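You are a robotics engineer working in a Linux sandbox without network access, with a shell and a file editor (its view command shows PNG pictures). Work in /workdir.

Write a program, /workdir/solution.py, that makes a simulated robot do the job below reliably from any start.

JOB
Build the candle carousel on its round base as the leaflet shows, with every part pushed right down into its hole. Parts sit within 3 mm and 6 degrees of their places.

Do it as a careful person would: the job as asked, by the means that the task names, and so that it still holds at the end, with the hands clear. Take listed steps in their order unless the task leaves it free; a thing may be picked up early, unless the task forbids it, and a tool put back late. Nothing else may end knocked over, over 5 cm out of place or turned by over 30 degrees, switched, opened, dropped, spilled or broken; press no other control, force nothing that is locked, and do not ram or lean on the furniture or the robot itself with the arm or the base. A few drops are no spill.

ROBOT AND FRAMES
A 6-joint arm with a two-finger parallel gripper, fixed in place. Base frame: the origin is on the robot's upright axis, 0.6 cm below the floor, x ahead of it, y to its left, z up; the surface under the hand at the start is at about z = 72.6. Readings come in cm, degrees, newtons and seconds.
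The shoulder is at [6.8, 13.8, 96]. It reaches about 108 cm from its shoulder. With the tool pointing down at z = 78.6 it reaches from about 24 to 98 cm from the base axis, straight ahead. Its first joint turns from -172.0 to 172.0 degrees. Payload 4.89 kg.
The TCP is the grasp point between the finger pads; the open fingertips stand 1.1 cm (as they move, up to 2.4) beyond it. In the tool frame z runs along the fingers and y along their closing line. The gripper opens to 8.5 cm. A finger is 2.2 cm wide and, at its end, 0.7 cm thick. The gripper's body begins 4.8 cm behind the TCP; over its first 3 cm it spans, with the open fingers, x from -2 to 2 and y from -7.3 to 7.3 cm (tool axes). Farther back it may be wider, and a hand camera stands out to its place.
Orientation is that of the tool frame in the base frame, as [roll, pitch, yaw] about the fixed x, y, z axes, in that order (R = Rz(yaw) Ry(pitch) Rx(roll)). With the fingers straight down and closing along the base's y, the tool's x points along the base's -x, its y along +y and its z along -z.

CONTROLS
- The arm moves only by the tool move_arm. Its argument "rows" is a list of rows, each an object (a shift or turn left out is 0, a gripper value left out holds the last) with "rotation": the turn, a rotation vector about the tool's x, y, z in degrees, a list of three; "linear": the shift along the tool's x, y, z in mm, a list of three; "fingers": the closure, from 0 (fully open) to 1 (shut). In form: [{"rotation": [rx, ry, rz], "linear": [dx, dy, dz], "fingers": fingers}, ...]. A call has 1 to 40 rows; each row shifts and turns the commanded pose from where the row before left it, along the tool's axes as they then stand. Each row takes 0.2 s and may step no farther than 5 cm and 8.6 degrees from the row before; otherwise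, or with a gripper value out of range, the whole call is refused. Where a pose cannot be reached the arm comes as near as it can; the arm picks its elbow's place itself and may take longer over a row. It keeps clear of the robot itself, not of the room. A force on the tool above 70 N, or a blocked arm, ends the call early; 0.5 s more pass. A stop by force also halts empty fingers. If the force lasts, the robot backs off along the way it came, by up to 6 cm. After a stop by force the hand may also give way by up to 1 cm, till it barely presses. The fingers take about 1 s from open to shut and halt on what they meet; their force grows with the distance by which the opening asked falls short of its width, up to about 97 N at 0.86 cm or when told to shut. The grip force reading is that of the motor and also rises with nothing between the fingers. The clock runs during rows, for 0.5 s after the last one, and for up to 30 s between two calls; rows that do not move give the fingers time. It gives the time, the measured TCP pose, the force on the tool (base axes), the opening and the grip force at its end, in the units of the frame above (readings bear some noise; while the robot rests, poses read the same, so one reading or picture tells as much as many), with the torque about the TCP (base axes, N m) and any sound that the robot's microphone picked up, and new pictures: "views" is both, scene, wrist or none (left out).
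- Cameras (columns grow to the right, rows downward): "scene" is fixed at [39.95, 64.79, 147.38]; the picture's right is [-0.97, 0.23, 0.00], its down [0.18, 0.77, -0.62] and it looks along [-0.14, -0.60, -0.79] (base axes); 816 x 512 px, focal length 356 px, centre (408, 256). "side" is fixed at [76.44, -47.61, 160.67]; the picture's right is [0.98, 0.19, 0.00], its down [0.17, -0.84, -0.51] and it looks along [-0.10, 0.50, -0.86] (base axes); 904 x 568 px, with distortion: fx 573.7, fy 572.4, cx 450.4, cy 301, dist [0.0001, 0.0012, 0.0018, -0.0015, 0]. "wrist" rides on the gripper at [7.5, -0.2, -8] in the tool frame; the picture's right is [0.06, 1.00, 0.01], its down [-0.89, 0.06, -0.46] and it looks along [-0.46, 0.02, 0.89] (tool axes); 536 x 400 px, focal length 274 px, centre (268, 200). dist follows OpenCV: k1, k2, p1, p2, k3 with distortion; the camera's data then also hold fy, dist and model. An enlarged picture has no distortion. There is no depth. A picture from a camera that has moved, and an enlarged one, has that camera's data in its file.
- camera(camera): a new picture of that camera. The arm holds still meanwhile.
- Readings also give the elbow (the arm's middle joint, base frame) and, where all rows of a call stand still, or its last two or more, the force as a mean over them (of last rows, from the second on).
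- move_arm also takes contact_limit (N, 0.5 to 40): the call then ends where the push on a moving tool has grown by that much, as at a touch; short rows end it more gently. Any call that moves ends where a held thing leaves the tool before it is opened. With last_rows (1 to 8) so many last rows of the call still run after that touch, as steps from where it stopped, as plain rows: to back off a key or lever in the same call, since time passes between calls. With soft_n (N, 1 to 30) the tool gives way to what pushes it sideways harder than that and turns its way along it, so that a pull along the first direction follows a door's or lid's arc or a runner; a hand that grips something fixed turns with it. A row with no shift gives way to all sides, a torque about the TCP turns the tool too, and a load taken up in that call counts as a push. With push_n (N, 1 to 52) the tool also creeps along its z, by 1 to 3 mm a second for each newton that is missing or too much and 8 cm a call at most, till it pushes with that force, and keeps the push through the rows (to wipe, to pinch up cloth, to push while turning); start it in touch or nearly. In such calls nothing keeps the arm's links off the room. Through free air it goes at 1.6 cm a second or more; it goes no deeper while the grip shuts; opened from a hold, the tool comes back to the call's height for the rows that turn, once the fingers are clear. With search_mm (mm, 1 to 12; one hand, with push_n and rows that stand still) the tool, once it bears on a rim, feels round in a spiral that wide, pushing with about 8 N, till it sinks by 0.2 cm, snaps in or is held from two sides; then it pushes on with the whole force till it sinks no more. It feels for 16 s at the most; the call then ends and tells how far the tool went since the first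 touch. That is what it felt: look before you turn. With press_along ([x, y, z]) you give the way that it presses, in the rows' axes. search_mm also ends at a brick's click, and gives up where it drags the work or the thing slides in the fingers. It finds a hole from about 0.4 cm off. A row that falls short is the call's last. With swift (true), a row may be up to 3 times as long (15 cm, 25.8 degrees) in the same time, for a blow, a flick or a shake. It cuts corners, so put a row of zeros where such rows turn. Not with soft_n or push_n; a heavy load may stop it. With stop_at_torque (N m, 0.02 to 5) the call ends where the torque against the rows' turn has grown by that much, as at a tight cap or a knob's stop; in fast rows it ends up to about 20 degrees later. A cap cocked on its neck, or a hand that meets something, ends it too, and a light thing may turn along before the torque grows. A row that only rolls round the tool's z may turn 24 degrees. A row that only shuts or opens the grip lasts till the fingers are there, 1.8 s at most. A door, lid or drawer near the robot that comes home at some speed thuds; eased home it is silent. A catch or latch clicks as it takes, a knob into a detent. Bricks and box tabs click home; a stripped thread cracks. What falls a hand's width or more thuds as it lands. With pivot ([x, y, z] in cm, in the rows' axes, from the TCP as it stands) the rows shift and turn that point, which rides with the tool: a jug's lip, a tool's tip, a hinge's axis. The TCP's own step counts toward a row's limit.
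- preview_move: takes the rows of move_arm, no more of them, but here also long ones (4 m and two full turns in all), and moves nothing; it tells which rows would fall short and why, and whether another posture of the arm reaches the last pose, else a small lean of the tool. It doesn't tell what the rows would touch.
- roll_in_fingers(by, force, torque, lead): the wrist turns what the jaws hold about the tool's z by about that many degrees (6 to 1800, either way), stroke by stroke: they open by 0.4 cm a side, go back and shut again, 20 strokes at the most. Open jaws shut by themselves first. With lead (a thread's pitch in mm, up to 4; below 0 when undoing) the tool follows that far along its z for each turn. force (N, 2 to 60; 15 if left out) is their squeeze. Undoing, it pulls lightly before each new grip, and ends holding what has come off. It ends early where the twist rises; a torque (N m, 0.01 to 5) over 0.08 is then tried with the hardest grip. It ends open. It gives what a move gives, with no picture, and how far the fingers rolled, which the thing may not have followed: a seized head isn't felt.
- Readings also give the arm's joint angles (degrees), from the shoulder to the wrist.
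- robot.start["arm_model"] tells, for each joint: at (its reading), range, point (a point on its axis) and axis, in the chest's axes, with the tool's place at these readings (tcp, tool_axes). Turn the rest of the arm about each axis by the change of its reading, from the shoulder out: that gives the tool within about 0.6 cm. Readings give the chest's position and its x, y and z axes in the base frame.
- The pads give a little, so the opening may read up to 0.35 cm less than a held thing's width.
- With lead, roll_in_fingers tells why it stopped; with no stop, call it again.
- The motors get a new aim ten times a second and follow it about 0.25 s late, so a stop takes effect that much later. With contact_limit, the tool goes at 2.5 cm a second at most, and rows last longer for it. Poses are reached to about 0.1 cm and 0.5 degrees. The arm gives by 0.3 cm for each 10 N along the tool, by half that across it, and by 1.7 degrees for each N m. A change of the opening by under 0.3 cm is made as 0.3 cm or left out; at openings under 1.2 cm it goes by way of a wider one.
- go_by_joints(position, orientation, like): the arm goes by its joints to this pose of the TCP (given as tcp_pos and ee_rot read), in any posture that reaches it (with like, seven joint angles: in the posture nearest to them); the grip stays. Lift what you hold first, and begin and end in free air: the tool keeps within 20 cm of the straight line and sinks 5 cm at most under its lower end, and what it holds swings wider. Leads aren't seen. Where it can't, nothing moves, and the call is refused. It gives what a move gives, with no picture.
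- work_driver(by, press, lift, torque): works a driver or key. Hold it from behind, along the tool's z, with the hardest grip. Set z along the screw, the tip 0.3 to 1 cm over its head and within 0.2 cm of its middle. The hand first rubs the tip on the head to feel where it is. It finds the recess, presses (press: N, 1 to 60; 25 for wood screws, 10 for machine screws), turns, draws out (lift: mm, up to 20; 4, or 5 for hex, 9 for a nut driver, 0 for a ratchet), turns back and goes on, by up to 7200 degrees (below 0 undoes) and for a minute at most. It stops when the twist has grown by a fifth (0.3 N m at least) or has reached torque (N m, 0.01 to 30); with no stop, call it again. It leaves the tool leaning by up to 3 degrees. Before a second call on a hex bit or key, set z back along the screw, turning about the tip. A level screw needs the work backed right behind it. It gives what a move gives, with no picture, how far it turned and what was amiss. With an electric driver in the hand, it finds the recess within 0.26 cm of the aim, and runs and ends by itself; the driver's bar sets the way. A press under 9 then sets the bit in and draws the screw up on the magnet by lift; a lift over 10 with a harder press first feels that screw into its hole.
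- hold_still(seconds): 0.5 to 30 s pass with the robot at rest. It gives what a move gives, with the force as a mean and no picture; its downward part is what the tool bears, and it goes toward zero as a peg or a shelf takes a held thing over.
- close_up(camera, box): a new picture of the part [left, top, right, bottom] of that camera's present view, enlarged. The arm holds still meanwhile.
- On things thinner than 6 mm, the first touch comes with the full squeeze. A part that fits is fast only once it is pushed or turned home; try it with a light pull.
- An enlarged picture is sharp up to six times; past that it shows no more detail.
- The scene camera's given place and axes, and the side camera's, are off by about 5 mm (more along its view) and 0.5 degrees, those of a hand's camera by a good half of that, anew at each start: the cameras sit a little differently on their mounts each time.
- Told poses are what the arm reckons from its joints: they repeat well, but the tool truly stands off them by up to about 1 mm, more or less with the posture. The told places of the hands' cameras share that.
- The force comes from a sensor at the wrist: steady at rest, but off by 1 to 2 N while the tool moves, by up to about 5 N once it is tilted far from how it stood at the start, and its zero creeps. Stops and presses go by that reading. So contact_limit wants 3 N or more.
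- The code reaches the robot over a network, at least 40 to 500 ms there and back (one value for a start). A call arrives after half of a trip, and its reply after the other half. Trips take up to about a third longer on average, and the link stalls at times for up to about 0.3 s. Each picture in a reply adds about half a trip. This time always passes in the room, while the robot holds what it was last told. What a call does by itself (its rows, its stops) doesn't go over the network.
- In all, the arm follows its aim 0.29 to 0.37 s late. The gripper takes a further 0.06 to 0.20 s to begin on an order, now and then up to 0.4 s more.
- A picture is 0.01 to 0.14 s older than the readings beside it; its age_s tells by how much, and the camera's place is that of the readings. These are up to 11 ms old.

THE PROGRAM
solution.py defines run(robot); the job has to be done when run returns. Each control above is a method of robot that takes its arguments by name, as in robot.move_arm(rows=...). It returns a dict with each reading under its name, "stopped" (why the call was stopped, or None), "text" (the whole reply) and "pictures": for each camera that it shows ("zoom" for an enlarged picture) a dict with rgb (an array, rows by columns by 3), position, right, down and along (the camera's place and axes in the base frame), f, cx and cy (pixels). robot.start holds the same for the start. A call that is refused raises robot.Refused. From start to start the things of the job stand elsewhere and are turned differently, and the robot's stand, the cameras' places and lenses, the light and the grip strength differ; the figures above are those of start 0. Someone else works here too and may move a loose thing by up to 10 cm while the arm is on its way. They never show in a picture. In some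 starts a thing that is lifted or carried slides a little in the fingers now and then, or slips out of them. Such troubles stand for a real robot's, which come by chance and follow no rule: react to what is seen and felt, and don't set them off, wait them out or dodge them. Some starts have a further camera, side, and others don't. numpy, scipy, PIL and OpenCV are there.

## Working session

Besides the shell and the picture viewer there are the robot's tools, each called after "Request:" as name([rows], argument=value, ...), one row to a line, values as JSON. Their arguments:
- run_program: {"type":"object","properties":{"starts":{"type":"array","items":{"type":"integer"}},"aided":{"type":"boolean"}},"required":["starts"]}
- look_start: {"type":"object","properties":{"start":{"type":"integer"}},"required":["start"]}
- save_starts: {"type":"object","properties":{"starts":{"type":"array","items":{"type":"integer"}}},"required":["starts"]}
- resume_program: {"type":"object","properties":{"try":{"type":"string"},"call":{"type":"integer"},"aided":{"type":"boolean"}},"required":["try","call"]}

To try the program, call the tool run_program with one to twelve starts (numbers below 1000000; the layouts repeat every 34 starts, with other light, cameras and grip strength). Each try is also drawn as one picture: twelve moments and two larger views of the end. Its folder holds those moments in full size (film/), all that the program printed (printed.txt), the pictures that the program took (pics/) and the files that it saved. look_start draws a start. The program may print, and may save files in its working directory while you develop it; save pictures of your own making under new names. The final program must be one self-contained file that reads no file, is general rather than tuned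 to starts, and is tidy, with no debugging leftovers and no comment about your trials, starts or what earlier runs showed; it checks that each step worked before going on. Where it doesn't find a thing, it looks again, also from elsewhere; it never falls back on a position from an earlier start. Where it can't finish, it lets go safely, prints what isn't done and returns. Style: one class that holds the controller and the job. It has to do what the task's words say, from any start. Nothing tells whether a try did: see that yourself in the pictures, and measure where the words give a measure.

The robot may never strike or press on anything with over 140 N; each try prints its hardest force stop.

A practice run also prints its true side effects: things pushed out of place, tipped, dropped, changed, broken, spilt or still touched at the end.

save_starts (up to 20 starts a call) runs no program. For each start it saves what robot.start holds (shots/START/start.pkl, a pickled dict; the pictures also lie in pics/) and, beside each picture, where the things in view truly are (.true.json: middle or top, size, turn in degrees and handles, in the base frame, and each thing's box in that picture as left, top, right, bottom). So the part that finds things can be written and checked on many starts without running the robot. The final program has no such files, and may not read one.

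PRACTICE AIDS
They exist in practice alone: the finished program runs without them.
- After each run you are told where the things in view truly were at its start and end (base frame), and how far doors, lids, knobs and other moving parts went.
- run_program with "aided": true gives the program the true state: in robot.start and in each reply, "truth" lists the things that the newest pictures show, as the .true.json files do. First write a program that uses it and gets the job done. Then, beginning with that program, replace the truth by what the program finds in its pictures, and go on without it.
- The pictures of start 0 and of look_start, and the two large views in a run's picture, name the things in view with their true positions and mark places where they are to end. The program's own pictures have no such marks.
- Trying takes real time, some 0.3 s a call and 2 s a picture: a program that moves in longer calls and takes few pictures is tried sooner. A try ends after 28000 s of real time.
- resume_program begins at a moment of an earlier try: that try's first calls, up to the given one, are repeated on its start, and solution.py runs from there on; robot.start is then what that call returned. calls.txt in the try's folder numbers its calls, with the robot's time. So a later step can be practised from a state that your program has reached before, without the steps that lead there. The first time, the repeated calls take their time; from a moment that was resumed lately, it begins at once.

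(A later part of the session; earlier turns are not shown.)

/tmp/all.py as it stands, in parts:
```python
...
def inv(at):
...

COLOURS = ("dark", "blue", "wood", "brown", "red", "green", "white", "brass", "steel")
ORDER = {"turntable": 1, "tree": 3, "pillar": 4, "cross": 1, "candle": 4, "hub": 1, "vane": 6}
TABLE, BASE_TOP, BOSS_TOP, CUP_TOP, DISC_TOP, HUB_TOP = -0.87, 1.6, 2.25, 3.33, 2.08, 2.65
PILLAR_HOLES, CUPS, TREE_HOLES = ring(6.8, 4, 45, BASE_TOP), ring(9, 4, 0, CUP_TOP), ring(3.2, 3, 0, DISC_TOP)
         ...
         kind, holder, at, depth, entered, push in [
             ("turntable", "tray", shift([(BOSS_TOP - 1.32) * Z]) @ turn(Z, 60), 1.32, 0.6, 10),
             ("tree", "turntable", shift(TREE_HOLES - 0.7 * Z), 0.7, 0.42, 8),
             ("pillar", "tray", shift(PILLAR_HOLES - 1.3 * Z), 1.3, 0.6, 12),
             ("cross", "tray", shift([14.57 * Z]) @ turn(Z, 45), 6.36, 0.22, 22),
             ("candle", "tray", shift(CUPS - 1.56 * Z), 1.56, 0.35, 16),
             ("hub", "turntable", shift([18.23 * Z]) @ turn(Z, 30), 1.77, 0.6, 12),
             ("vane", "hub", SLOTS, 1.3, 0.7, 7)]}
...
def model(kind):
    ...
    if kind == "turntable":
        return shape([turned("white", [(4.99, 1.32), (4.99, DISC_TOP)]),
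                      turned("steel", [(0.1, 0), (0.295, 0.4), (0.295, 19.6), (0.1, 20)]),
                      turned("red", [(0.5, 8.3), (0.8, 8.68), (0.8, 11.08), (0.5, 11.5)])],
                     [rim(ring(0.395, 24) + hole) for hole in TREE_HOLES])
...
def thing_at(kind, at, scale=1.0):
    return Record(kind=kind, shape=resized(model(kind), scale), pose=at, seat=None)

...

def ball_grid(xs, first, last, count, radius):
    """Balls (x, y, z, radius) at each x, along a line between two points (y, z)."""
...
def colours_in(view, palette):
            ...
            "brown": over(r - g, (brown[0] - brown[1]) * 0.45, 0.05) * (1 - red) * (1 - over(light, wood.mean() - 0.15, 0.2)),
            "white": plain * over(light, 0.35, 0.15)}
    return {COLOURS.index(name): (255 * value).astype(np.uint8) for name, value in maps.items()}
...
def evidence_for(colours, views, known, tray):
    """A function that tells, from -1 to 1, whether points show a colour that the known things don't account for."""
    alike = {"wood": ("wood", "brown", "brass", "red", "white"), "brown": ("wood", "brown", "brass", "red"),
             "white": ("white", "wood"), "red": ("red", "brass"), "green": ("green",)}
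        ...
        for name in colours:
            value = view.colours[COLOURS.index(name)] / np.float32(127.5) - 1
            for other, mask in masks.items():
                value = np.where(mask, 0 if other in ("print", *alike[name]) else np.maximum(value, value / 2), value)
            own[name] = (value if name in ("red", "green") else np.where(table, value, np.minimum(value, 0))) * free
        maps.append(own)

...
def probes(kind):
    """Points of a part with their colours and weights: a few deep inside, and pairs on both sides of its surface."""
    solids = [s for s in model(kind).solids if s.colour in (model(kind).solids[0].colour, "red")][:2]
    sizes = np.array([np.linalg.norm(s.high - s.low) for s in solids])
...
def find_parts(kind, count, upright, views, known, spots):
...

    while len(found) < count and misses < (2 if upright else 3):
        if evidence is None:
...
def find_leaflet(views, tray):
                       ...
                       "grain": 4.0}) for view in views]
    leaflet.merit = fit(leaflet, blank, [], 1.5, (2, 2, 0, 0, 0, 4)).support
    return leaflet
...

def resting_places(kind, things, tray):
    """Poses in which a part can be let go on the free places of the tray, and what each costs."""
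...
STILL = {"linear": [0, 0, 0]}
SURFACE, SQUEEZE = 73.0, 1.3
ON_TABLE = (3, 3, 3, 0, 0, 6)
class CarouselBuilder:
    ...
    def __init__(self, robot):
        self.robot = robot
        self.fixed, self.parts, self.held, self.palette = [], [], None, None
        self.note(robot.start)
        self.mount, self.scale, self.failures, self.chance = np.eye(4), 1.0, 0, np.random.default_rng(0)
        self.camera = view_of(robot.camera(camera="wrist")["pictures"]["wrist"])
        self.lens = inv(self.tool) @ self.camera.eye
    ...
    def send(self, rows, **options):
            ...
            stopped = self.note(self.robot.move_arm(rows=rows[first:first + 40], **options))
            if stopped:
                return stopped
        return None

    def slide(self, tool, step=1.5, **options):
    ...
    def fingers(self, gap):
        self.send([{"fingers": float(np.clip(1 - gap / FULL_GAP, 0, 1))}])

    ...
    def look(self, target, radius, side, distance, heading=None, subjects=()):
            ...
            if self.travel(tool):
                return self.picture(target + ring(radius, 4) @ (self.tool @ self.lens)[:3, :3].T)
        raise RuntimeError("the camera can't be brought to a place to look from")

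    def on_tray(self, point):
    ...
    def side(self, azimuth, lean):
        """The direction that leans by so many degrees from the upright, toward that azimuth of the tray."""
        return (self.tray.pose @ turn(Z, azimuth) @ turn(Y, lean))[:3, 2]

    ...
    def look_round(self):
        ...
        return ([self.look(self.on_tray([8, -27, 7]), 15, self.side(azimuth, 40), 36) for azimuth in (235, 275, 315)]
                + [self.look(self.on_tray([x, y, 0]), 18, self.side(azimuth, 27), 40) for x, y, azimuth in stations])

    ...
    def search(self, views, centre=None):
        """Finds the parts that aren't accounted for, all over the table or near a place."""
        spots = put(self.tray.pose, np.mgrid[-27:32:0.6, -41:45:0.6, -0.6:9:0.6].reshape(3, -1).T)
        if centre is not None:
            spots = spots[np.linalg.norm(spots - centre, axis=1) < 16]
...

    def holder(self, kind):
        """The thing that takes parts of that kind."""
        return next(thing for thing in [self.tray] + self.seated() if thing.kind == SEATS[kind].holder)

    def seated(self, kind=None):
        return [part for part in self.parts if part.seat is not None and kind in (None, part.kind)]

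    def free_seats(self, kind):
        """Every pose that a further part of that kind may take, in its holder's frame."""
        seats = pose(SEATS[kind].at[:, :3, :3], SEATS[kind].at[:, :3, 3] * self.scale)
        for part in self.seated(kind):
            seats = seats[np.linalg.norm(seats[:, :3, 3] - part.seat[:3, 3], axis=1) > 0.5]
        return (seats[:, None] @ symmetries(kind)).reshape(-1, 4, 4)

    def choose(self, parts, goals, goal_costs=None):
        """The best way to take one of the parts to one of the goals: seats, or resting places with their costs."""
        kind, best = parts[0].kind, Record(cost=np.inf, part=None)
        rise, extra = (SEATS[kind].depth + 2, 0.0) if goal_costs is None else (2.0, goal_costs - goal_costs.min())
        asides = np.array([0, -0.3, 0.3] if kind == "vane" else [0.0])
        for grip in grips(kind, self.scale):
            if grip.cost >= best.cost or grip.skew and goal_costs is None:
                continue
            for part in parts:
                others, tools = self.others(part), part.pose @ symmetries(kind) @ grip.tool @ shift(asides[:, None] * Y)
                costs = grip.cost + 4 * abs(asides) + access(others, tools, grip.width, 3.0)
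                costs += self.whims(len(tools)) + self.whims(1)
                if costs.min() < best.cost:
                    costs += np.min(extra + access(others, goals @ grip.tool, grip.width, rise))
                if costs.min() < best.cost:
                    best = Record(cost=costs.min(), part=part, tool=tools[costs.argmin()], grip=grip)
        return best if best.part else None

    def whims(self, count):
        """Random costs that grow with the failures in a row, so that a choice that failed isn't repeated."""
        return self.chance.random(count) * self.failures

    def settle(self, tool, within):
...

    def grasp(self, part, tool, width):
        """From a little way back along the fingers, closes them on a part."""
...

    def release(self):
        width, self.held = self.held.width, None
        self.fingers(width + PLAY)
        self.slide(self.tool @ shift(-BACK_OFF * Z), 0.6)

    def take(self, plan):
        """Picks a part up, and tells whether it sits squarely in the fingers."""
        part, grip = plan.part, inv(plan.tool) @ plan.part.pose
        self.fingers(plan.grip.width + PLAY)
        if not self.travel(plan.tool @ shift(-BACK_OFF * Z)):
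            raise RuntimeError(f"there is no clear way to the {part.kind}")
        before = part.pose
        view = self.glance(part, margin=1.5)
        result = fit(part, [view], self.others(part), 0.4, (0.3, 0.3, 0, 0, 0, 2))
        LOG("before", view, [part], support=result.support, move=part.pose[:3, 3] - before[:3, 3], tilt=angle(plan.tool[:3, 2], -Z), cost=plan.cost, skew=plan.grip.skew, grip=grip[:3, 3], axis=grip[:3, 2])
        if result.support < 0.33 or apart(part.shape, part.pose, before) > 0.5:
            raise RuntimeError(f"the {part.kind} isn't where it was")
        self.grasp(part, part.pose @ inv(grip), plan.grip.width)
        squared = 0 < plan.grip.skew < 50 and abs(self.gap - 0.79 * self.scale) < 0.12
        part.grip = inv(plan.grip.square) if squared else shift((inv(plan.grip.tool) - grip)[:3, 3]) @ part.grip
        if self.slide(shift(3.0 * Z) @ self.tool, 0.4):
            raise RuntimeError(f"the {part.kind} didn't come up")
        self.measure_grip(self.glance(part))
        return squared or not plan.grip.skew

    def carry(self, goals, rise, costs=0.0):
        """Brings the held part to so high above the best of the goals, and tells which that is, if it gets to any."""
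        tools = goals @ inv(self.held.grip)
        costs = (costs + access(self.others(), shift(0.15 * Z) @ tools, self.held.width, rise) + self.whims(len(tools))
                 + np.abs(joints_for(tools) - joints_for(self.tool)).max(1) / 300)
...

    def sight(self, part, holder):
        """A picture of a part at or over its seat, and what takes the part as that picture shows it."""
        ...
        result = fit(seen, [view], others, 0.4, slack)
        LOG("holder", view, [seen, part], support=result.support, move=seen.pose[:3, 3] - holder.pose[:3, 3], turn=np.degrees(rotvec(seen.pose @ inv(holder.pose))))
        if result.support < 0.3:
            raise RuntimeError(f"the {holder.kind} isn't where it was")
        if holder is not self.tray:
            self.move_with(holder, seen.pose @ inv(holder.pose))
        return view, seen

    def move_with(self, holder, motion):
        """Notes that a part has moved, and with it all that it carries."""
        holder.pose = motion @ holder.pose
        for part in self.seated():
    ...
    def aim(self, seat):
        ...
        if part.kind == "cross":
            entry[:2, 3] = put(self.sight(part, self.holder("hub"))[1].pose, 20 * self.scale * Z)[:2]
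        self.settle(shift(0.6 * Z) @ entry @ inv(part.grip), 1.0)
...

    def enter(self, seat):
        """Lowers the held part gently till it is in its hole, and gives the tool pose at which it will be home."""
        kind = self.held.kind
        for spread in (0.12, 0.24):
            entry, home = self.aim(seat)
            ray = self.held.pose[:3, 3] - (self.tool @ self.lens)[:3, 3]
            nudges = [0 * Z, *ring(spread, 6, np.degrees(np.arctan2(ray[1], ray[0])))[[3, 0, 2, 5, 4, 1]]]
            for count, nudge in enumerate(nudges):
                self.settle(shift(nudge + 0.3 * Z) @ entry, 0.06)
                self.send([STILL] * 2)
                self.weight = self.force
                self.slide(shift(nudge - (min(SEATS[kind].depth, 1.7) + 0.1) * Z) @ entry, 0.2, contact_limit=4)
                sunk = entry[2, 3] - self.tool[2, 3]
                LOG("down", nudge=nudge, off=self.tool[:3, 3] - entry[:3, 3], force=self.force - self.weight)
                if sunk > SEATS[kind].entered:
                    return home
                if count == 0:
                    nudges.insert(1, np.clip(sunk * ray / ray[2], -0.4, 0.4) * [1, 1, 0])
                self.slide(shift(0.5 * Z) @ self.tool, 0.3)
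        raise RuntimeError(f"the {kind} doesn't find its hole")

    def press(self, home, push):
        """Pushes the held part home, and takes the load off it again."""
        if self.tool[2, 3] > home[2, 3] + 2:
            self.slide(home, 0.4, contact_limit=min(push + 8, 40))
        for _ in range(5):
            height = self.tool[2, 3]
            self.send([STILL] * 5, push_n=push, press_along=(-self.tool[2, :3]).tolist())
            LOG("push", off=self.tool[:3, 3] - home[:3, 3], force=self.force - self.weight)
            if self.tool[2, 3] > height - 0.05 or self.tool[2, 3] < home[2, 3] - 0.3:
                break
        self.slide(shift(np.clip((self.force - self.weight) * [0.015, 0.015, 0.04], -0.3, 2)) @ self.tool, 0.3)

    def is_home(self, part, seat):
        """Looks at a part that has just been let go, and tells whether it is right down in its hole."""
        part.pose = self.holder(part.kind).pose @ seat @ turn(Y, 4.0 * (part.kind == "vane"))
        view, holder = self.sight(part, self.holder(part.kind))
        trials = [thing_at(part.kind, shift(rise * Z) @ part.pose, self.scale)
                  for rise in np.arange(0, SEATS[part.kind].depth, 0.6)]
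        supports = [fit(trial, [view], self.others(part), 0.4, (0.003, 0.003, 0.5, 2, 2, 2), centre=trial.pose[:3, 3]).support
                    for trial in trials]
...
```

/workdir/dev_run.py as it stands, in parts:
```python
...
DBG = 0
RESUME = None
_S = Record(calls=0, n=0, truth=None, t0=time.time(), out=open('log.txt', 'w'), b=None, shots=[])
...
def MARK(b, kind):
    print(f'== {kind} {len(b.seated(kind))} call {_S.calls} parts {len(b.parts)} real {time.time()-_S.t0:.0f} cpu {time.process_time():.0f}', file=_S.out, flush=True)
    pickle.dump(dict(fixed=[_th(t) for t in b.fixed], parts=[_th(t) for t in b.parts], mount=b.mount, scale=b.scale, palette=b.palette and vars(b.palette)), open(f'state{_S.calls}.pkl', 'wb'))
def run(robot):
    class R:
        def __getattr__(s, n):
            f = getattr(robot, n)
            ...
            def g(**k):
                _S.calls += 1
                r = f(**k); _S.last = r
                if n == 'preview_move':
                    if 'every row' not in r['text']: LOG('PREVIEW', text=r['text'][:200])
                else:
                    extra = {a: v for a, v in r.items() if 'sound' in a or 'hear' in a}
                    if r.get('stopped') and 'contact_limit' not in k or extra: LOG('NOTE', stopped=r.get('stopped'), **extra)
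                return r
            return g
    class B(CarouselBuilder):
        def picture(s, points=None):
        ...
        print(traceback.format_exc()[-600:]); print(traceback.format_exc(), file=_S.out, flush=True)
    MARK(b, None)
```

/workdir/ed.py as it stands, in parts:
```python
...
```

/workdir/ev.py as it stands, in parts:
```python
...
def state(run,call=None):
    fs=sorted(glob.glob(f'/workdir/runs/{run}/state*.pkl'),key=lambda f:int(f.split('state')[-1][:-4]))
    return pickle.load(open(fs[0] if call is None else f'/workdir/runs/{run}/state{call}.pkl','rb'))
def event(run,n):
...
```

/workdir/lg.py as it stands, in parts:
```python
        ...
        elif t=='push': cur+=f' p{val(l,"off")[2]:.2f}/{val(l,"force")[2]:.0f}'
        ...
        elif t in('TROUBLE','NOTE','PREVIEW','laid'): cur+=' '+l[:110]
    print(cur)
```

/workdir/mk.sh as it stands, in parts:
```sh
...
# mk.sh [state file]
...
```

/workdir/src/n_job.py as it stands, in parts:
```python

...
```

```bash
cd /workdir && cp -r src /tmp/src_016 && python3 - <<'E'
from ed import sub
sub('b','"white", "brass", "steel")','"white", "brass", "steel", "pale")',
 '''        return shape([turned("white", [(4.99, 1.32), (4.99, DISC_TOP)]),
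                      turned("steel", [(0.1, 0), (0.295, 0.4), (0.295, 19.6), (0.1, 20)]),
                      turned("red", [(0.5, 8.3), (0.8, 8.68), (0.8, 11.08), (0.5, 11.5)])],''',
 '''        return shape([turned("red", [(0.5, 8.3), (0.8, 8.68), (0.8, 11.08), (0.5, 11.5)]),
                      turned("white", [(4.99, 1.32), (4.99, DISC_TOP)]),
                      turned("steel", [(0.1, 0), (0.295, 0.4), (0.295, 19.6), (0.1, SHAFT_TOP)])],''',
 'TABLE, BASE_TOP, BOSS_TOP, CUP_TOP, DISC_TOP, HUB_TOP = -0.87, 1.6, 2.25, 3.33, 2.08, 2.65',
 'TABLE, BASE_TOP, BOSS_TOP, CUP_TOP, DISC_TOP, SHAFT_TOP, HUB_TOP = -0.87, 1.6, 2.25, 3.33, 2.08, 20.0, 2.65',
 '1.3, 0.6, 12)','1.3, 0.6, 16)','6.36, 0.22, 22)','6.36, 0.22, 24)','1.56, 0.35, 16)','1.56, 0.6, 16)','1.32, 0.6, 10)','1.32, 0.6, 12)','1.77, 0.6, 12)','1.77, 0.7, 14)')
sub('e','''            "white": plain * over(light, 0.35, 0.15)}''','''            "white": plain * over(light, 0.35, 0.15), "pale": warm * over(light, brown.mean() + 0.3, 0.12)}''',
 '''                value = np.where(mask, 0 if other in ("print", *alike[name]) else np.maximum(value, value / 2), value)
''','''                value = np.where(mask, 0 if other in ("print", *alike[name]) else np.maximum(value, value / 2), value)
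''',
 '''            value = view.colours[COLOURS.index(name)] / np.float32(127.5) - 1
''','''            value = view.colours[COLOURS.index(name)]
            if name == "wood":
                value = np.where(masks.get("brown", 0), view.colours[COLOURS.index("pale")], value)
            value = value / np.float32(127.5) - 1
''',
 '{"wood": ("wood", "brown", "brass", "red", "white")','{"wood": ("wood", "brass", "red", "white")',
 '''[s for s in model(kind).solids if s.colour in (model(kind).solids[0].colour, "red")][:2]''','''model(kind).solids[:2 if kind in ("turntable", "cross", "vane") else 1]''',
 'misses < (2 if upright else 3)','misses < (2 if upright else 6)',
 '''    leaflet.merit = fit(leaflet, blank, [], 1.5, (2, 2, 0, 0, 0, 4)).support''','''    fit(leaflet, blank, [], 1.5, (2, 2, 0, 0, 0, 4))''')
sub('g',('def resting_places',None),'''def handlings(kind, scale, things, starts, goals, whims, bound=np.inf):
    """For each pose that a part may start from, the cheapest way to take it to one of the goals."""
    asides = np.array([0, -0.3, 0.3] if kind == "vane" else [0.0])
    best = [Record(cost=bound, grip=None)] * len(starts)
    for grip in grips(kind, scale):
        limits = np.array([way.cost for way in best])
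        limits = np.minimum(limits, limits.min() + 3)
        if grip.cost >= limits.max() or grip.skew and goals.seats is not None:
            continue
        tools = starts[:, None] @ symmetries(kind) @ grip.tool @ shift(asides[:, None] * Y)
        costs = access(things, tools.reshape(-1, 4, 4), grip.width, 3.0).reshape(len(starts), -1)
        costs += grip.cost + 4 * abs(asides) + whims(costs.shape[1]) + whims(1)
        if np.any(costs.min(1) + goals.costs.min() < limits):
            costs += np.min(goals.costs + access(things, goals.poses @ grip.tool, grip.width, goals.rise))
            for i in np.flatnonzero(costs.min(1) < limits):
                best[i] = Record(cost=costs[i].min(), grip=grip, tool=tools[i, costs[i].argmin()])
    return best


def resting_places(kind, things, tray):
    """Poses in which a part can be let go on the free places of the tray, and what each costs."""
    form = resized(model(kind), tray.shape.scale)
    cells = np.stack(np.meshgrid(np.arange(-20, 17.0), np.arange(-34, 35.0), [0.7]), -1)[:, :, 0] * form.scale
    free = distance_to(things, put(tray.pose, cells), 1.0) > 0.55
    room, spots = ndimage.distance_transform_edt(np.pad(free, 1))[1:-1, 1:-1], []
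    for _ in range(3):
        spots.append((cells.reshape(-1, 3)[room.argmax()] * [1, 1, 0], max(form.radius + 2 - room.max(), 0)))
        room[np.linalg.norm(cells - spots[-1][0], axis=2) < 7] = 0
    if kind == "vane":
        lies = [turn(Y, pitch) @ turn(X, roll) for pitch, roll in product((12, 45), (-90, -60, -30, 0, 25))]
        lies = [(lie, angle((lie @ BLADE)[:3, 2], Z) / 10) for lie in lies] + [(turn(Y, 5) @ turn(X, 150), 16)]
    elif kind in ("cross", "hub"):
        lies = [(turn(Y, pitch), pitch / 30) for pitch in (0, 90, 180)[:3 if kind == "hub" else 1]]
    else:
        lies = [(turn(Y, {"turntable": 104, "tree": 102}.get(kind, 90)) @ turn(Z, roll), 0) for roll in (0, 180)]
    poses, costs = [], []
    for (spot, crowding), (lie, cost), yaw in product(spots, lies, range(0, 360, 30)):
        points = put(lie, form.skin)
        middle = np.r_[(points.min(0) + points.max(0))[:2] / 2, points[:, 2].min() - 0.1]
        poses.append(tray.pose @ shift(spot) @ turn(Z, yaw) @ shift(-middle) @ lie)
        costs.append(crowding + cost)
    clear = distance_to(things, put(shift(0.5 * Z) @ poses, form.skin), 1.0).min(1) > 0.45
    return Record(poses=np.array(poses), costs=np.where(clear, costs, np.inf), rise=2.0, seats=None)
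''')
sub('b','pose=at, seat=None)','pose=at, seat=None, proud=0.0, pushes=0)')
sub('m','SURFACE, SQUEEZE = 73.0, 1.3','SURFACE = 73.0',
 '''        self.fixed, self.parts, self.held, self.palette = [], [], None, None
        self.note(robot.start)
        self.mount, self.scale, self.failures, self.chance = np.eye(4), 1.0, 0, np.random.default_rng(0)
''','''        self.fixed, self.parts, self.tray, self.held, self.palette = [], [], None, None, None
        self.mount, self.scale, self.weight = np.eye(4), 1.0, np.zeros(3)
        self.failures, self.unsure, self.chance = 0, False, np.random.default_rng(0)
        self.note(robot.start)
''',
 '''            if stopped:
                return stopped
        return None
''','''            if self.held and (self.gap < 0.1 or "left the tool" in str(stopped)):
                self.check_hold()
            if stopped:
                return stopped
        return None

    def check_hold(self):
        """Gives the fingers time to shut, in case they have lost the part."""
        self.note(self.robot.hold_still(seconds=1.0))
        if self.gap < 0.1:
            part, self.held = self.held, None
            self.forget(part)
            raise RuntimeError(f"the {part.kind} slipped out of the fingers")

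    def forget(self, part):
        self.parts = [other for other in self.parts if other is not part]
''',
 '''                return self.picture(target + ring(radius, 4) @ (self.tool @ self.lens)[:3, :3].T)
        raise RuntimeError("the camera can't be brought to a place to look from")
''','''                return self.picture(target + ring(radius, 4) @ (self.tool @ self.lens)[:3, :3].T)
        return self.picture()
''',
 '''        return (self.tray.pose @ turn(Z, azimuth) @ turn(Y, lean))[:3, 2]''','''        return (self.tray.pose @ turn(Z, azimuth) @ turn(Y, lean))[:3, 2]''',
 '''self.look(self.on_tray([x, y, 0]), 18, self.side(azimuth, 27), 40) for x, y, azimuth in stations])''',
 '''self.look(self.on_tray([x, y, 0]), 18, self.side(azimuth + 35 * self.failures, 27), 40)
                   for x, y, azimuth in stations])''')
sub('n',('        spots = put(self.tray.pose','        if centre is not None'),
'''        spots = np.mgrid[-27:32:0.6, -41:45:0.6, -0.6:24:0.6].reshape(3, -1).T
        spots = put(self.tray.pose, spots[(spots[:, 2] < 11) | (np.hypot(spots[:, 0], spots[:, 1]) < 11)])
        behind = put(inv(self.fixed[2].pose @ LEAFLET_LEAN), spots)
        spots = spots[(behind[:, 0] < 0) | (abs(behind[:, 1]) > 22)]
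''',
 ('    def holder(self','    def seated'),'''    def holder(self, kind):
        """The thing that takes parts of that kind, if it is in its place."""
        return next((thing for thing in [self.tray] + self.seated() if thing.kind == SEATS[kind].holder), None)

''',
 ('    def free_seats','    def whims'),'''    def free_seats(self, kind):
        """Every pose that a further part of that kind may take. The cramped seats by the leaflet come first."""
        seats = pose(SEATS[kind].at[:, :3, :3], SEATS[kind].at[:, :3, 3] * self.scale)
        for part in self.seated(kind):
            seats = seats[np.linalg.norm(seats[:, :3, 3] - part.seat[:3, 3], axis=1) > 0.5]
        seats = (seats[:, None] @ symmetries(kind)).reshape(-1, 4, 4)
        poses = self.holder(kind).pose @ seats
        toward = (inv(self.tray.pose) @ poses)[:, 0, 3]
        return Record(poses=poses, seats=seats, costs=0.3 * (toward.max() - toward), rise=SEATS[kind].depth + 2)

    def free_places(self, part):
        """Where a part may be laid down, with the cost of taking it from there to its seat."""
        places, onward = resting_places(part.kind, self.others(part), self.tray), 3.0
        if part.kind != "vane":
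            onward = [way.cost for way in handlings(part.kind, self.scale, self.others(part), places.poses,
                                                    self.free_seats(part.kind), np.zeros, 20.0)]
        places.costs = places.costs + onward + 1
        return places

    def choose(self, parts, goals, bound=np.inf):
        """The best way to take one of the parts to one of the goals, if there is any that costs under the bound."""
        best = None
        for part in sorted(parts, key=lambda part: -part.pose[2, 2]):
            way, = handlings(part.kind, self.scale, self.others(part), part.pose[None], goals, self.whims, bound)
            if way.grip:
                best, bound = Record(**vars(way), part=part, goals=goals), way.cost
        return best

''',
 'return self.chance.random(count) * self.failures','return self.chance.random(count) * min(self.failures, 4)',
 ('    def grasp(','    def release'),'''    def grasp(self, plan):
        """Goes to a part, looks at it once more and closes the fingers on it."""
        part, grip, width = plan.part, inv(plan.tool) @ plan.part.pose, plan.grip.width
        self.fingers(width + PLAY)
        if not self.travel(plan.tool @ shift(-BACK_OFF * Z)):
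            raise RuntimeError(f"there is no clear way to the {part.kind}")
        seen, view = thing_at(part.kind, part.pose, self.scale), self.glance(part, margin=1.5)
        result = fit(seen, [view], self.others(part), 0.4, (0.3, 0.3, 0, 0, 0, 2))
        LOG("before", view, [seen], support=result.support, move=seen.pose[:3, 3] - part.pose[:3, 3], tilt=angle(plan.tool[:3, 2], -Z), cost=plan.cost, skew=plan.grip.skew, grip=grip[:3, 3], axis=grip[:3, 2])
        if result.support < 0.33 or apart(part.shape, part.pose, seen.pose) > 0.5:
            raise RuntimeError(f"the {part.kind} isn't where it was")
        part.pose, tool = seen.pose, seen.pose @ inv(grip)
        met = self.slide(tool @ shift(-1.5 * Z), 0.5, contact_limit=5) or self.slide(tool, 0.3, contact_limit=5)
        if not met or np.linalg.norm(self.tool[:3, 3] - tool[:3, 3]) < 0.25:
            gently = [{**STILL, "fingers": closure(width + share * PLAY)} for share in (0.6, 0.2, -0.2)]
            self.send(gently + [{"fingers": 1.0}] + [STILL] * 3)
            LOG("shut", error=(inv(tool) @ self.tool)[:3, 3], gap=self.gap - width, force=self.force, squeeze=_S.last["grip_force"])
            if (0.12 if part.kind == "vane" else width - 0.35) < self.gap < width + 0.3:
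                self.held, part.grip, part.width = part, inv(self.tool) @ part.pose, self.gap
                self.weight = self.force
                return
            self.fingers(max(self.gap, width) + PLAY)
        self.slide(tool @ shift(-BACK_OFF * Z), 0.6)
        raise RuntimeError(f"the fingers didn't get the {part.kind}")

''',
 ('    def release','    def sight'),'''    def release(self):
        self.held = None
        self.fingers(self.gap + PLAY)
        self.slide(self.tool @ shift(-BACK_OFF * Z), 0.6)

    def take(self, plan):
        """Picks a part up, and tells whether it sits squarely in the fingers."""
        part, aside = plan.part, (inv(plan.grip.tool) - inv(plan.tool) @ plan.part.pose)[:3, 3]
        self.grasp(plan)
        squared = 0 < plan.grip.skew < 50 and abs(self.gap - 0.79 * self.scale) < 0.12
        part.grip = inv(plan.grip.square) if squared else shift(aside) @ part.grip
        if self.slide(shift(3.0 * Z) @ self.tool, 0.4):
            raise RuntimeError(f"the {part.kind} didn't come up")
        self.measure_grip(self.glance(part))
        return squared or not plan.grip.skew

    def carry(self, goals):
        """Brings the held part over the best of the goals, and tells which that is, if it gets to any."""
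        part = self.held
        tools, loose = goals.poses @ inv(part.grip), [other for other in self.others(*self.fixed) if other.seat is None]
        costs = (goals.costs + access(self.others(), shift(0.15 * Z) @ tools, part.width, goals.rise)
                 + 20 * (distance_to(loose, put(goals.poses, part.shape.skin), 1.0).min(1) < 0.1)
                 + np.abs(joints_for(tools) - joints_for(self.tool)).max(1) / 300 + self.whims(len(tools)))
        for index in np.argsort(costs)[:6]:
            if np.isfinite(costs[index]) and self.travel(shift(goals.rise * Z) @ tools[index]):
                return index
        return None

''',
 ('        if result.support < 0.3:\n            raise RuntimeError(f"the {holder','    def move_with'),'''        if result.support < 0.3:
            if result.samples > 120:
                raise RuntimeError(f"the {holder.kind} isn't where it was")
            seen.pose = holder.pose
        if holder is not self.tray:
            self.move_with(holder, seen.pose @ inv(holder.pose))
        return view, seen

''',
 'LOG("holder", view, [seen, part], support=result.support,','LOG("holder", view, [seen, part], support=result.support, samples=result.samples,',
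 '20 * self.scale * Z','SHAFT_TOP * self.scale * Z',
 ('    def enter(',None),'''    def enter(self, seat):
        """Lowers the held part gently till it is in its hole, and gives the tool pose at which it will be home."""
        kind, fitting = self.held.kind, SEATS[self.held.kind]
        for spread in (0.12, 0.24):
            entry, home = self.aim(seat)
            ray = self.held.pose[:3, 3] - (self.tool @ self.lens)[:3, 3]
            nudges = [0 * Z, *ring(spread, 6, np.degrees(np.arctan2(ray[1], ray[0])))[[3, 0, 2, 5, 4, 1]]]
            for count, nudge in enumerate(nudges):
                self.settle(shift(nudge + 0.3 * Z) @ entry, 0.06)
                self.send([STILL] * 2)
                self.weight, inside = self.force, shift(nudge - (min(fitting.depth, 1.7) + 0.1) * Z) @ entry
                self.slide(inside, 0.2, contact_limit=4)
                LOG("down", nudge=nudge, off=self.tool[:3, 3] - entry[:3, 3], force=self.force - self.weight)
                if kind not in ("cross", "vane") and 0.08 < entry[2, 3] - self.tool[2, 3] < fitting.entered:
                    self.slide(inside, 0.1, contact_limit=fitting.push)
                    LOG("down", nudge=nudge, off=self.tool[:3, 3] - entry[:3, 3], force=self.force - self.weight, firm=True)
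                sunk = entry[2, 3] - self.tool[2, 3]
                if sunk > fitting.entered:
                    return home
                if count == 0:
                    nudges.insert(1, np.clip(sunk * ray / ray[2], -0.4, 0.4) * [1, 1, 0])
                self.slide(shift((max(sunk, 0) + 0.5) * Z) @ self.tool, 0.3)
        raise RuntimeError(f"the {kind} doesn't find its hole")

    def press(self, home, shares):
        """Pushes the held part home, with growing shares of its usual push, and lets go of it."""
        pushes = np.minimum(SEATS[self.held.kind].push * np.array(shares, float), 52).tolist()
        if self.held.kind == "cross" and self.tool[2, 3] > home[2, 3] + 1.2:
            for rise in (2, 0):
                self.slide(shift(rise * Z) @ home, 0.4, contact_limit=32)
        for push in pushes:
            for _ in range(6):
                height = self.tool[2, 3]
                self.send([STILL] * 5, push_n=push, press_along=(-self.tool[2, :3]).tolist())
                LOG("push", off=self.tool[:3, 3] - home[:3, 3], force=self.force - self.weight)
                if self.tool[2, 3] > height - 0.05 or self.tool[2, 3] < home[2, 3] - 0.2:
                    break
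            if self.tool[2, 3] < home[2, 3] + 0.12:
                break
        self.slide(shift(np.clip((self.force - self.weight) * [0.015, 0.015, 0.04], -0.3, 2)) @ self.tool, 0.3)
        self.release()

    def check_seat(self, part, seat):
        """Makes sure that a part that has just been let go stays in its hole."""
        part.pose = self.holder(part.kind).pose @ seat @ turn(Y, DROOP * (part.kind == "vane"))
        view, holder = self.sight(part, self.holder(part.kind))
        result = fit(part, [view], self.others(part), 0.4, (0.03, 0.03, 0.1, 2, 2, 2), centre=part.pose[:3, 3])
        off = inv(holder.pose @ seat) @ part.pose
        LOG("seated", view, [part], support=np.array([result.support]), off=off[:3, 3], turn=np.degrees(rotvec(off)))
        if result.support < 0.33 or angle(off[:3, 2], Z) > 12:
            raise RuntimeError(f"the {part.kind} isn't seen in its hole")
        part.seat, part.proud = seat, 0.0

    def insert(self):
        """Puts the held part in, and tells whether it could be done as the part is held."""
        part, goals = self.held, self.free_seats(self.held.kind)
        for _ in range(3):
            index = self.carry(goals)
            if index is None:
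                return False
            if self.measure_grip(self.glance(part)) < 0.5:
                break
        self.press(self.enter(goals.seats[index]), (1, 1.6, 2.4))
        self.check_seat(part, goals.seats[index])
        if len(self.seated(part.kind)) == ORDER[part.kind]:
            self.review(self.look_at_carousel(), self.seated())
        return True

    def push_again(self, part):
        """Takes hold of a part that stands proud, and pushes it harder."""
        part.pushes += 1
        plan = self.choose([part], Record(poses=part.pose @ symmetries(part.kind), costs=np.zeros(1), rise=0, seats=()))
        if plan:
            self.grasp(plan)
            home = self.holder(part.kind).pose @ part.seat if part.kind == "cross" else shift(-part.proud * Z) @ part.pose
            self.press(home @ inv(part.grip), (1.6, 2.4, 3.2))
            part.pose = home
            self.review(self.look_at_carousel(), self.seated())

    def lay_down(self, places):
        """Lays the held part on one of the places, and finds it there again."""
        part, index = self.held, self.carry(places)
        if index is None:
            raise RuntimeError(f"there is no way to lay the {part.kind} down")
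        self.slide(shift(-0.15 * Z) @ places.poses[index] @ inv(part.grip), 0.25, contact_limit=3)
        self.release()
        spot = np.r_[put(part.pose, part.shape.middle)[:2], self.tray.pose[2, 3]]
        views = [self.look(spot, 13, self.side(azimuth, 28), 30) for azimuth in (90, 180, 270, 0)]
        self.forget(part)
        self.search(views, spot)
        LOG("laid", views[-1], self.parts[-1:], cost=places.costs[index], parts=len(self.parts), moved=apart(part.shape, part.pose, self.parts[-1].pose))

    def add(self, kind):
        """Puts one more part of the kind in, or else lays one where it is easier to take."""
        loose = [part for part in self.parts if part.kind == kind and part.seat is None]
        if not loose:
            raise RuntimeError(f"a {kind} is missing")
        in_the_way = [part for part in loose if np.linalg.norm(
            put(inv(self.tray.pose) @ part.pose, part.shape.skin)[:, :2], axis=1).min() < 10 * self.scale]
        plan = in_the_way and self.plan(in_the_way) or self.plan(loose)
        if not plan:
            raise RuntimeError(f"no {kind} can be taken")
        direct = plan.goals.seats is not None
        if not (self.take(plan) and (direct or plan.grip.skew) and self.insert()):
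            self.lay_down(self.free_places(plan.part) if direct else plan.goals)

    def plan(self, parts):
        """The best way to take one of the parts to a seat, at once or by way of a free place."""
        best = self.choose(parts, self.free_seats(parts[0].kind))
        for part in parts:
            if not best or best.cost > 6:
                best = self.choose([part], self.free_places(part), best.cost if best else np.inf) or best
        return best

    # ------------------------------------------------------------ checking the work

    def look_at_carousel(self):
        height = max([put(part.pose, part.shape.skin)[:, 2].max() - self.tray.pose[2, 3] for part in self.seated()] + [4])
        return [self.look(self.on_tray(height / 2 * Z), 14, self.side(azimuth, 52), 36, subjects=self.seated())
                for azimuth in (95, 155, 205, 265)]

    def review(self, views, parts):
        """Checks the parts against the views, and searches for those that are no longer where they were."""
        for part in sorted(parts, key=lambda part: list(ORDER).index(part.kind)):
            seen = thing_at(part.kind, part.pose, self.scale)
            result = fit(seen, showing(views, part), self.others(part), 0.5)
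            LOG("review", kind=part.kind, support=result.support, samples=result.samples, moved=apart(part.shape, part.pose, seen.pose))
            if result.support > 0.33:
                part.pose = seen.pose
            elif result.samples > 60:
                self.forget(part)
        self.search(views)
        for kind in ORDER:
            self.sort_out(kind, views)
        LOG("sorted", views[-1], self.seated(), proud=" ".join("%s%.2f" % (p.kind[:2], p.proud) for p in self.seated()), parts=len(self.parts))

    def sort_out(self, kind, views):
        """Notes which parts of a kind are in their holes, and by how much they stand proud."""
        holder, fitting, inside = self.holder(kind), SEATS[kind], []
        place = fitting.at[0, :3, 3] * self.scale
        for part in (part for part in self.parts if part.kind == kind):
            part.seat = None
            if holder:
                own = inv(holder.pose) @ part.pose
                part.proud = own[2, 3] - place[2]
                if (abs(np.hypot(*own[:2, 3]) - np.hypot(*place[:2])) < 0.45 and angle(own[:3, 2], Z) < 13
                        and -0.5 < part.proud < fitting.depth * self.scale - 0.2):
                    inside.append(part)
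        if holder and kind in ("tree", "vane"):
            if inside:
                x, y, _ = np.array([put(inv(holder.pose) @ part.pose, part.shape.middle) for part in inside]).T
                twist = np.angle(np.sum((x + 1j * y) ** ORDER[kind]), deg=True) / ORDER[kind]
                holder.pose = holder.pose @ turn(Z, twist)
            else:
                match_holes(holder, views, self.others(holder))
        for part in inside:
            free = self.free_seats(kind)
            nearest = apart(part.shape, free.poses, part.pose).argmin()
            if np.linalg.norm((free.poses[nearest] - part.pose)[:2, 3]) < 0.5:
                part.seat = free.seats[nearest]

    # ------------------------------------------------------------ the job

    def due(self):
        """The kinds of part that aren't all in, in the leaflet's order."""
        return [kind for kind, count in ORDER.items() if len(self.seated(kind)) < count]

    def step(self):
        """Does what is due next, and tells whether there was anything left to do."""
        proud = [part for part in self.seated() if part.proud > FLUSH and part.pushes < 2]
        if self.palette is None:
            self.survey()
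            self.unsure = len(self.parts) < sum(ORDER.values())
        elif self.held:
            if self.failures % 2 == 0 or not self.insert():
                self.lay_down(self.free_places(self.held))
        elif self.unsure:
            self.review(self.look_round() + self.look_at_carousel(), self.parts)
            self.unsure = False
        elif proud:
            self.push_again(proud[0])
        elif self.due():
            self.add(self.due()[0])
        else:
            return False
        return True

    def build(self):
        most, idle = 0, 0
        while idle < PATIENCE:
            MARK(self, (self.due() + [None])[0])
            try:
                if not self.step():
                    break
            except (RuntimeError, self.robot.Refused) as trouble:
                print(trouble)
                LOG("TROUBLE", what=str(trouble))
                self.failures, self.unsure = self.failures + 1, True
            idle += 1
            if len(self.seated()) > most:
                most, idle, self.failures = len(self.seated()), 0, 0
        self.finish()

    def finish(self):
        """Leaves the hand empty and clear, and tells what isn't done."""
        try:
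            if self.held:
                self.carry(resting_places(self.held.kind, self.others(), self.tray))
                self.slide(shift(-20 * Z) @ self.tool, 0.4, contact_limit=4)
                self.release()
            if self.tray:
                self.look(self.on_tray(12 * Z), 16, self.side(180, 25), 48)
        except (RuntimeError, self.robot.Refused) as trouble:
            print(trouble)
        undone = [f"{ORDER[kind] - len(self.seated(kind))} x {kind} not put in" for kind in self.due()]
        undone += [f"a {part.kind} stands {10 * part.proud:.0f} mm proud" for part in self.seated() if part.proud > 0.3]
        print("Not done: " + ", ".join(undone) if undone else "The carousel is built.")
''')
sub('m','''        self.send([{"fingers": float(np.clip(1 - gap / FULL_GAP, 0, 1))}])''','''        self.send([{"fingers": closure(gap)}])''','SURFACE = 73.0','SURFACE, FLUSH, DROOP, PATIENCE = 73.0, 0.2, 4.0, 14')
sub('c','def ball_grid','''def closure(gap):
    return float(np.clip(1 - gap / FULL_GAP, 0, 1))


def ball_grid''')
E
cat > q27.py <<'E'
from ev import *
import base
base.LOG=lambda tag,*a,**k: print(tag,{a:(round(v,2) if isinstance(v,float) else v) for a,v in k.items()}) if tag=='sorted' or k['support']<0.45 or k['moved']>.4 else 0
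base.DBG=1
for run,c,c0,c1 in [('016_start22',568,576,644),('016_start13',239,250,318)]:
    b=builder(run,c); vs=shots(run,c0,c1,b); t=time.time(); b.review(vs,b.parts); print(time.time()-t)
    b=builder(run,c); t=time.time(); b.review(vs[-4:],b.seated()); print(time.time()-t)
    if '22' in run: mont([overlay(v,b.seated(),b.fixed) for v in vs[-4:]],2,size=(804,600))
b=builder('016_start13',77); b.parts=[]; t=time.time(); base.DBG=0; b.search(shots('016_start13',6,77,b)); print(len(b.parts),time.time()-t)
E
OMP_NUM_THREADS=1 python3 q27.py
```

```text
review {'kind': 'turntable', 'support': np.float64(0.48), 'samples': 1930, 'moved': np.float64(0.78)}
review {'kind': 'tree', 'support': np.float64(0.44), 'samples': 1494, 'moved': np.float64(0.77)}
review {'kind': 'pillar', 'support': np.float64(0.43), 'samples': 1672, 'moved': np.float64(0.1)}
review {'kind': 'vane', 'support': np.float64(0.55), 'samples': 1289, 'moved': np.float64(0.7)}
review {'kind': 'vane', 'support': np.float64(0.2), 'samples': 1427, 'moved': np.float64(0.92)}
vane True 0.58 [-12.9  37.3   0.5] [0.73] [ 0.8  30.41]
vane True 0.26 [-8.5 35.3  0.5] [0.24 0.11 0.23 0.23 0.22 0.11] [0.2  3.15]
vane False 0.82 [-12.9  37.2  -0.3] [0.66 0.73 0.73 0.66 0.66 0.74 0.74 0.66 0.66 0.74] [ 0.8  30.53]
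sorted {'proud': 'tu0.02 ca-0.02 ca-0.12 ca0.03 ca-0.05 cr0.04 tr-0.01 tr-0.03 tr-0.02 hu-0.01 va-0.01 va0.00 va0.02 va-0.02 va0.03 pi0.06 pi0.06 pi0.04 pi0.06', 'parts': 20}
19.50224781036377
review {'kind': 'tree', 'support': np.float64(0.43), 'samples': 467, 'moved': np.float64(0.25)}
review {'kind': 'pillar', 'support': np.float64(0.45), 'samples': 569, 'moved': np.float64(0.15)}
review {'kind': 'vane', 'support': np.float64(0.56), 'samples': 800, 'moved': np.float64(0.41)}
review {'kind': 'vane', 'support': np.float64(0.5), 'samples': 792, 'moved': np.float64(0.72)}
sorted {'proud': 'tu0.01 ca-0.04 ca-0.16 ca0.01 ca-0.12 cr0.03 tr-0.03 tr-0.03 tr-0.03 hu0.00 va0.01 va0.05 va-0.01 va0.02 va0.06 pi0.06 pi0.05 pi0.04 pi0.04', 'parts': 20}
3.681990623474121
review {'kind': 'turntable', 'support': np.float64(0.66), 'samples': 2713, 'moved': np.float64(0.47)}
review {'kind': 'tree', 'support': np.float64(0.44), 'samples': 1754, 'moved': np.float64(0.1)}
review {'kind': 'pillar', 'support': np.float64(0.12), 'samples': 1651, 'moved': np.float64(0.81)}
pillar True 0.25 [ 26.2 -22.9   7. ] [0.14 0.13 0.13 0.12 0.08] [0.22 2.51]
pillar True 0.24 [ 24.4 -22.9   7. ] [0.13 0.08 0.12] [0.18 2.44]
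pillar False 0.74 [ 7.4 -4.1  2.4] [0.74 0.5  0.74 0.52 0.5  0.74 0.74 0.49 0.49 0.74 0.39 0.41] [ 0.71 89.57]
sorted {'proud': 'tr-0.00 tr0.00 tr-0.01 tu0.02', 'parts': 20}
14.997481107711792
review {'kind': 'turntable', 'support': np.float64(0.65), 'samples': 795, 'moved': np.float64(0.63)}
review {'kind': 'tree', 'support': np.float64(0.47), 'samples': 590, 'moved': np.float64(0.54)}
sorted {'proud': 'tr-0.02 tr0.00 tr-0.02 tu0.00', 'parts': 20}
0.4958200454711914
20 34.840452432632446
```

View /workdir/v/a.png

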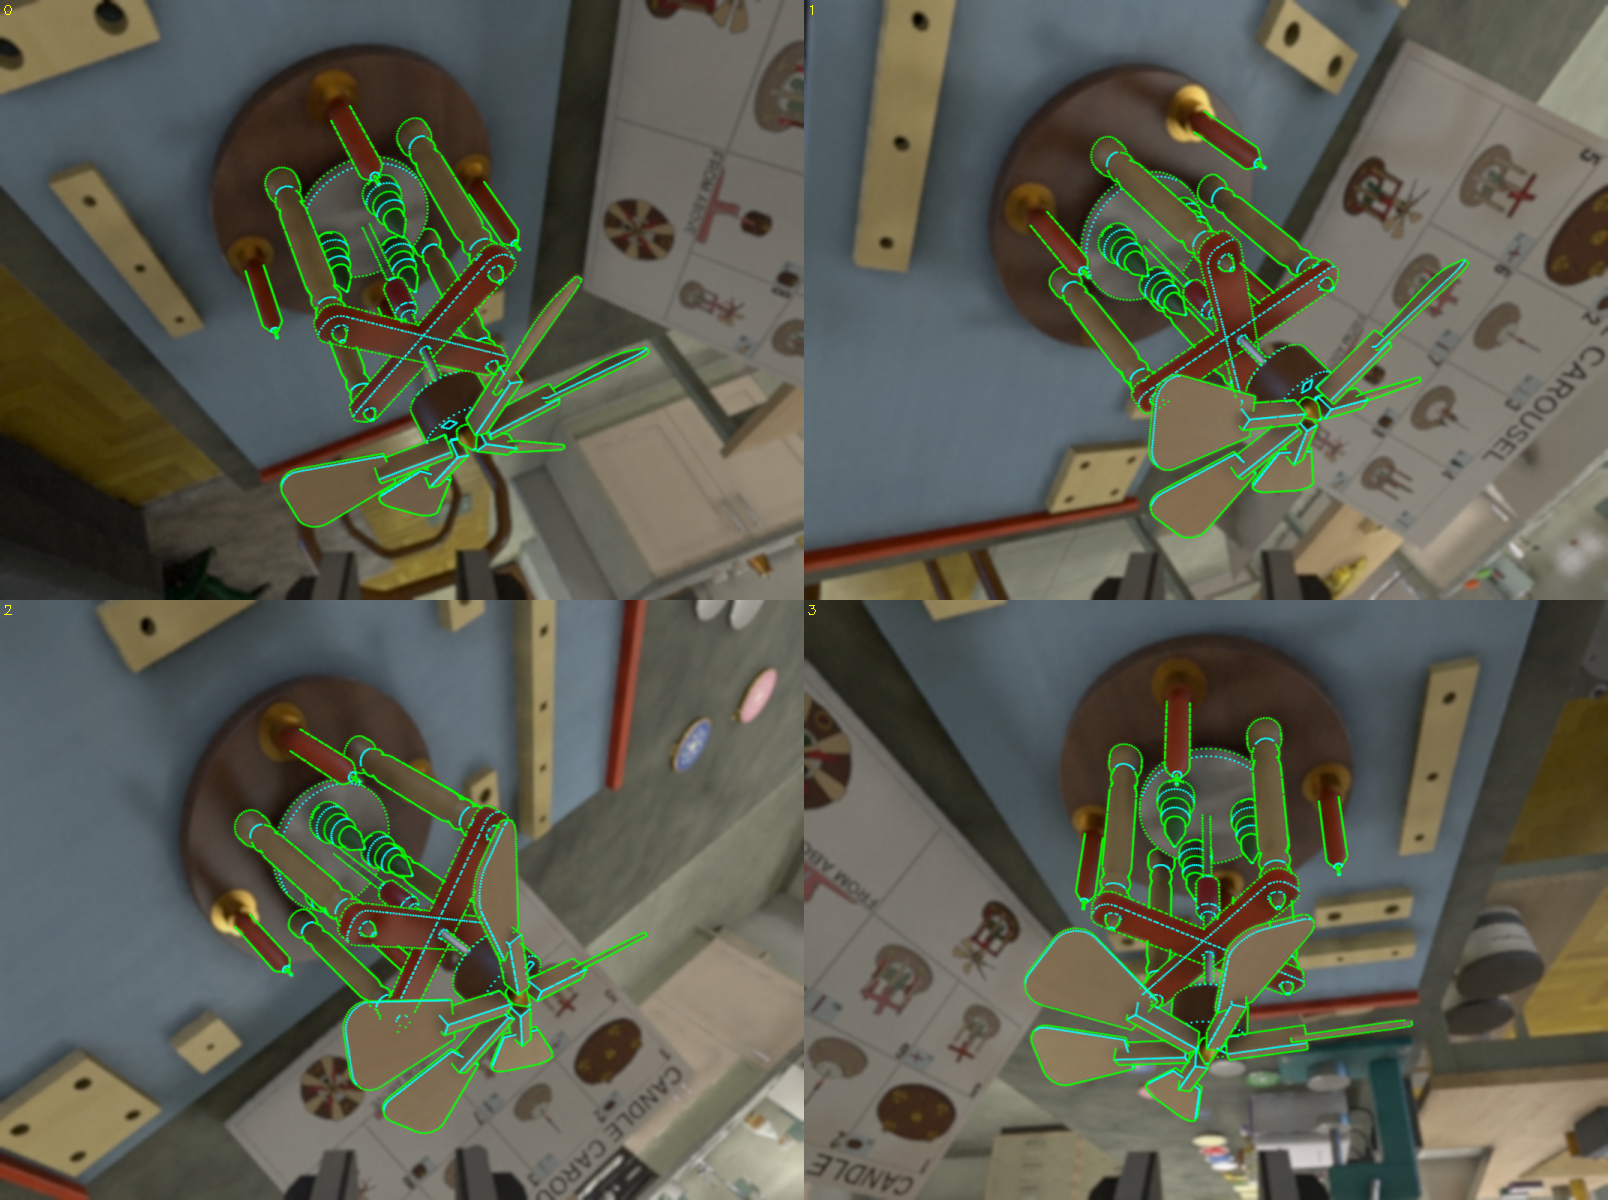

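```bash
cd /workdir && python3 - <<'E'
from ed import sub
sub('n',('        for part in sorted(parts, key=lambda part: list(ORDER)','        for kind in ORDER:\n            self.sort_out'),
'''        faint = []
        for part in sorted(parts, key=lambda part: list(ORDER).index(part.kind)):
            seen = thing_at(part.kind, part.pose, self.scale)
            result = fit(seen, showing(views, part), self.others(part), 0.5)
            LOG("review", kind=part.kind, support=result.support, samples=result.samples, moved=apart(part.shape, part.pose, seen.pose))
            if result.support > 0.33:
                part.pose = seen.pose
            elif result.samples > 60:
                self.forget(part)
                faint += [part] * (result.support > 0.22).item()
        self.search(views)
        for part in faint:
            if self.missing(part.kind):
                self.parts.append(part)
''',
'''        kinds, found = ("turntable", "candle", "cross", "tree", "hub", "vane"), []
        for upright, kind in [*product((True, False), kinds), (True, "pillar"), (False, "pillar")]:
            missing = ORDER[kind] - sum(part.kind == kind for part in self.parts + found)
            found += find_parts(kind, missing, upright, views, self.others() + found, spots)
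        self.parts += found
        for part in found:
''','''        kinds, known = ("turntable", "candle", "cross", "tree", "hub", "vane"), len(self.parts)
        for upright, kind in [*product((True, False), kinds), (True, "pillar"), (False, "pillar")]:
            self.parts += find_parts(kind, self.missing(kind), upright, views, self.others(), spots)
        for part in self.parts[known:]:
''',
'''    def search(self,''','''    def missing(self, kind):
        return ORDER[kind] - sum(part.kind == kind for part in self.parts)

    def convincing(self, result):
        """Whether a fit to one picture shows that the thing is there. Less will do when it has been seen again and again."""
        return result.support > 0.33 - 0.04 * min(self.failures, 3)

    def search(self,''',
'if result.support < 0.33 or apart(part.shape, part.pose, seen.pose) > 0.5:','if not self.convincing(result) or apart(part.shape, part.pose, seen.pose) > 0.5:',
'if result.support < 0.33 or angle(off','if not self.convincing(result) or angle(off',
'        if result.support < 0.3:\n','        if not self.convincing(result):\n',
'''        slack = (0.2, 0.2, 0.1, 0, 0, 0.3) if holder is self.tray else (0.2, 0.2, 0.05, 0.5, 0.5, 10)''',
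'''        twist = 10 * (part.kind in ("tree", "vane"))
        slack = (0.2, 0.2, 0.1, 0, 0, 0.3) if holder is self.tray else (0.2, 0.2, 0.05, 0.5, 0.5, twist)''')
sub('n','faint += [part] * (result.support > 0.22).item()','''if result.support > 0.22:
                    faint.append(part)''')
sub('dev_run.py','''                _S.calls += 1
                r = f(**k); _S.last = r
''','''                _S.calls += 1
                b = _S.b
                if DROP and n == 'move_arm' and b.held and len(k) == 1 and len(k['rows']) > 14 and 'fingers' not in k['rows'][0] and _S.rng.random() < DROP.get(b.held.kind, 0) / (1 + 3 * _S.dropped.count(b.held.kind)):
                    cut = _S.rng.integers(2, len(k['rows'])); _S.dropped.append(b.held.kind)
                    r = _S.last = f(rows=k['rows'][:cut][:37] + [{'fingers': closure(b.gap + 1.0)}, STILL, {'fingers': 1.0}])
                    r['stopped'] = 'the held thing left the tool'
                    LOG('NOTE', drop=b.held.kind, at=put(inv(b.tray.pose), np.array(r['tcp_pos'])))
                    return r
                r = f(**k); _S.last = r
''','''def run(robot):
''','''def run(robot):
    _S.rng, _S.dropped = np.random.default_rng(int(abs(np.sum(robot.start['tcp_pos'])) * 100) + int(sum(np.sum(p['rgb']) for p in robot.start['pictures'].values()))), []
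''','RESUME = None','RESUME = DROP = None',
"print(f'== {kind} {len(b.seated(kind))} call","print(f'== {kind} {len(b.seated(kind))} call",
'''    MARK(b, None)''','''    MARK(b, None)
    if _S.last.get('truth'): print('TRUTH', ' '.join(f"{t['name'].split()[-1][:2]}{t['tilt']}" for t in _S.last['truth']), file=_S.out, flush=True)''')
sub('ev.py',"fs[0] if call is None","[f for f in fs if not f.endswith('state0.pkl') and not f.endswith('state1.pkl')][0] if call is None")
sub('lg.py',"        elif t in(","        elif t=='sorted': cur+=f' #{w[0]} SORT n{len(w)-4} '+' '.join(x for x in l.split('proud=')[1].split()[:-1] if abs(float(x[2:]))>0.13)+(' '+w[-1])*(w[-1]!='parts=20')\n        elif t=='review' and float(val(l,'support'))<0.38: cur+=f' low:{val(l,\"kind\")}{val(l,\"support\")}'\n        elif t in(",
"""cur+=f' s{val(l,"off")[2]:.2f}({max(val(l,"support")):.2f}) '+','.join('%.0f'%x for x in val(l,"turn"))""","""cur+=f' s{max(val(l,"support")):.2f}'""")
E
./mk.sh; echo "DROP = dict(turntable=0.3, tree=0.15, pillar=0.12, cross=0.3, candle=0.15, hub=0.3, vane=0.1)" >> solution.py; python3 -c "
import ast;ast.parse(open('solution.py').read())"; python3 -m pyflakes solution.py 2>/dev/null | head
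```

```text
(no output)
```

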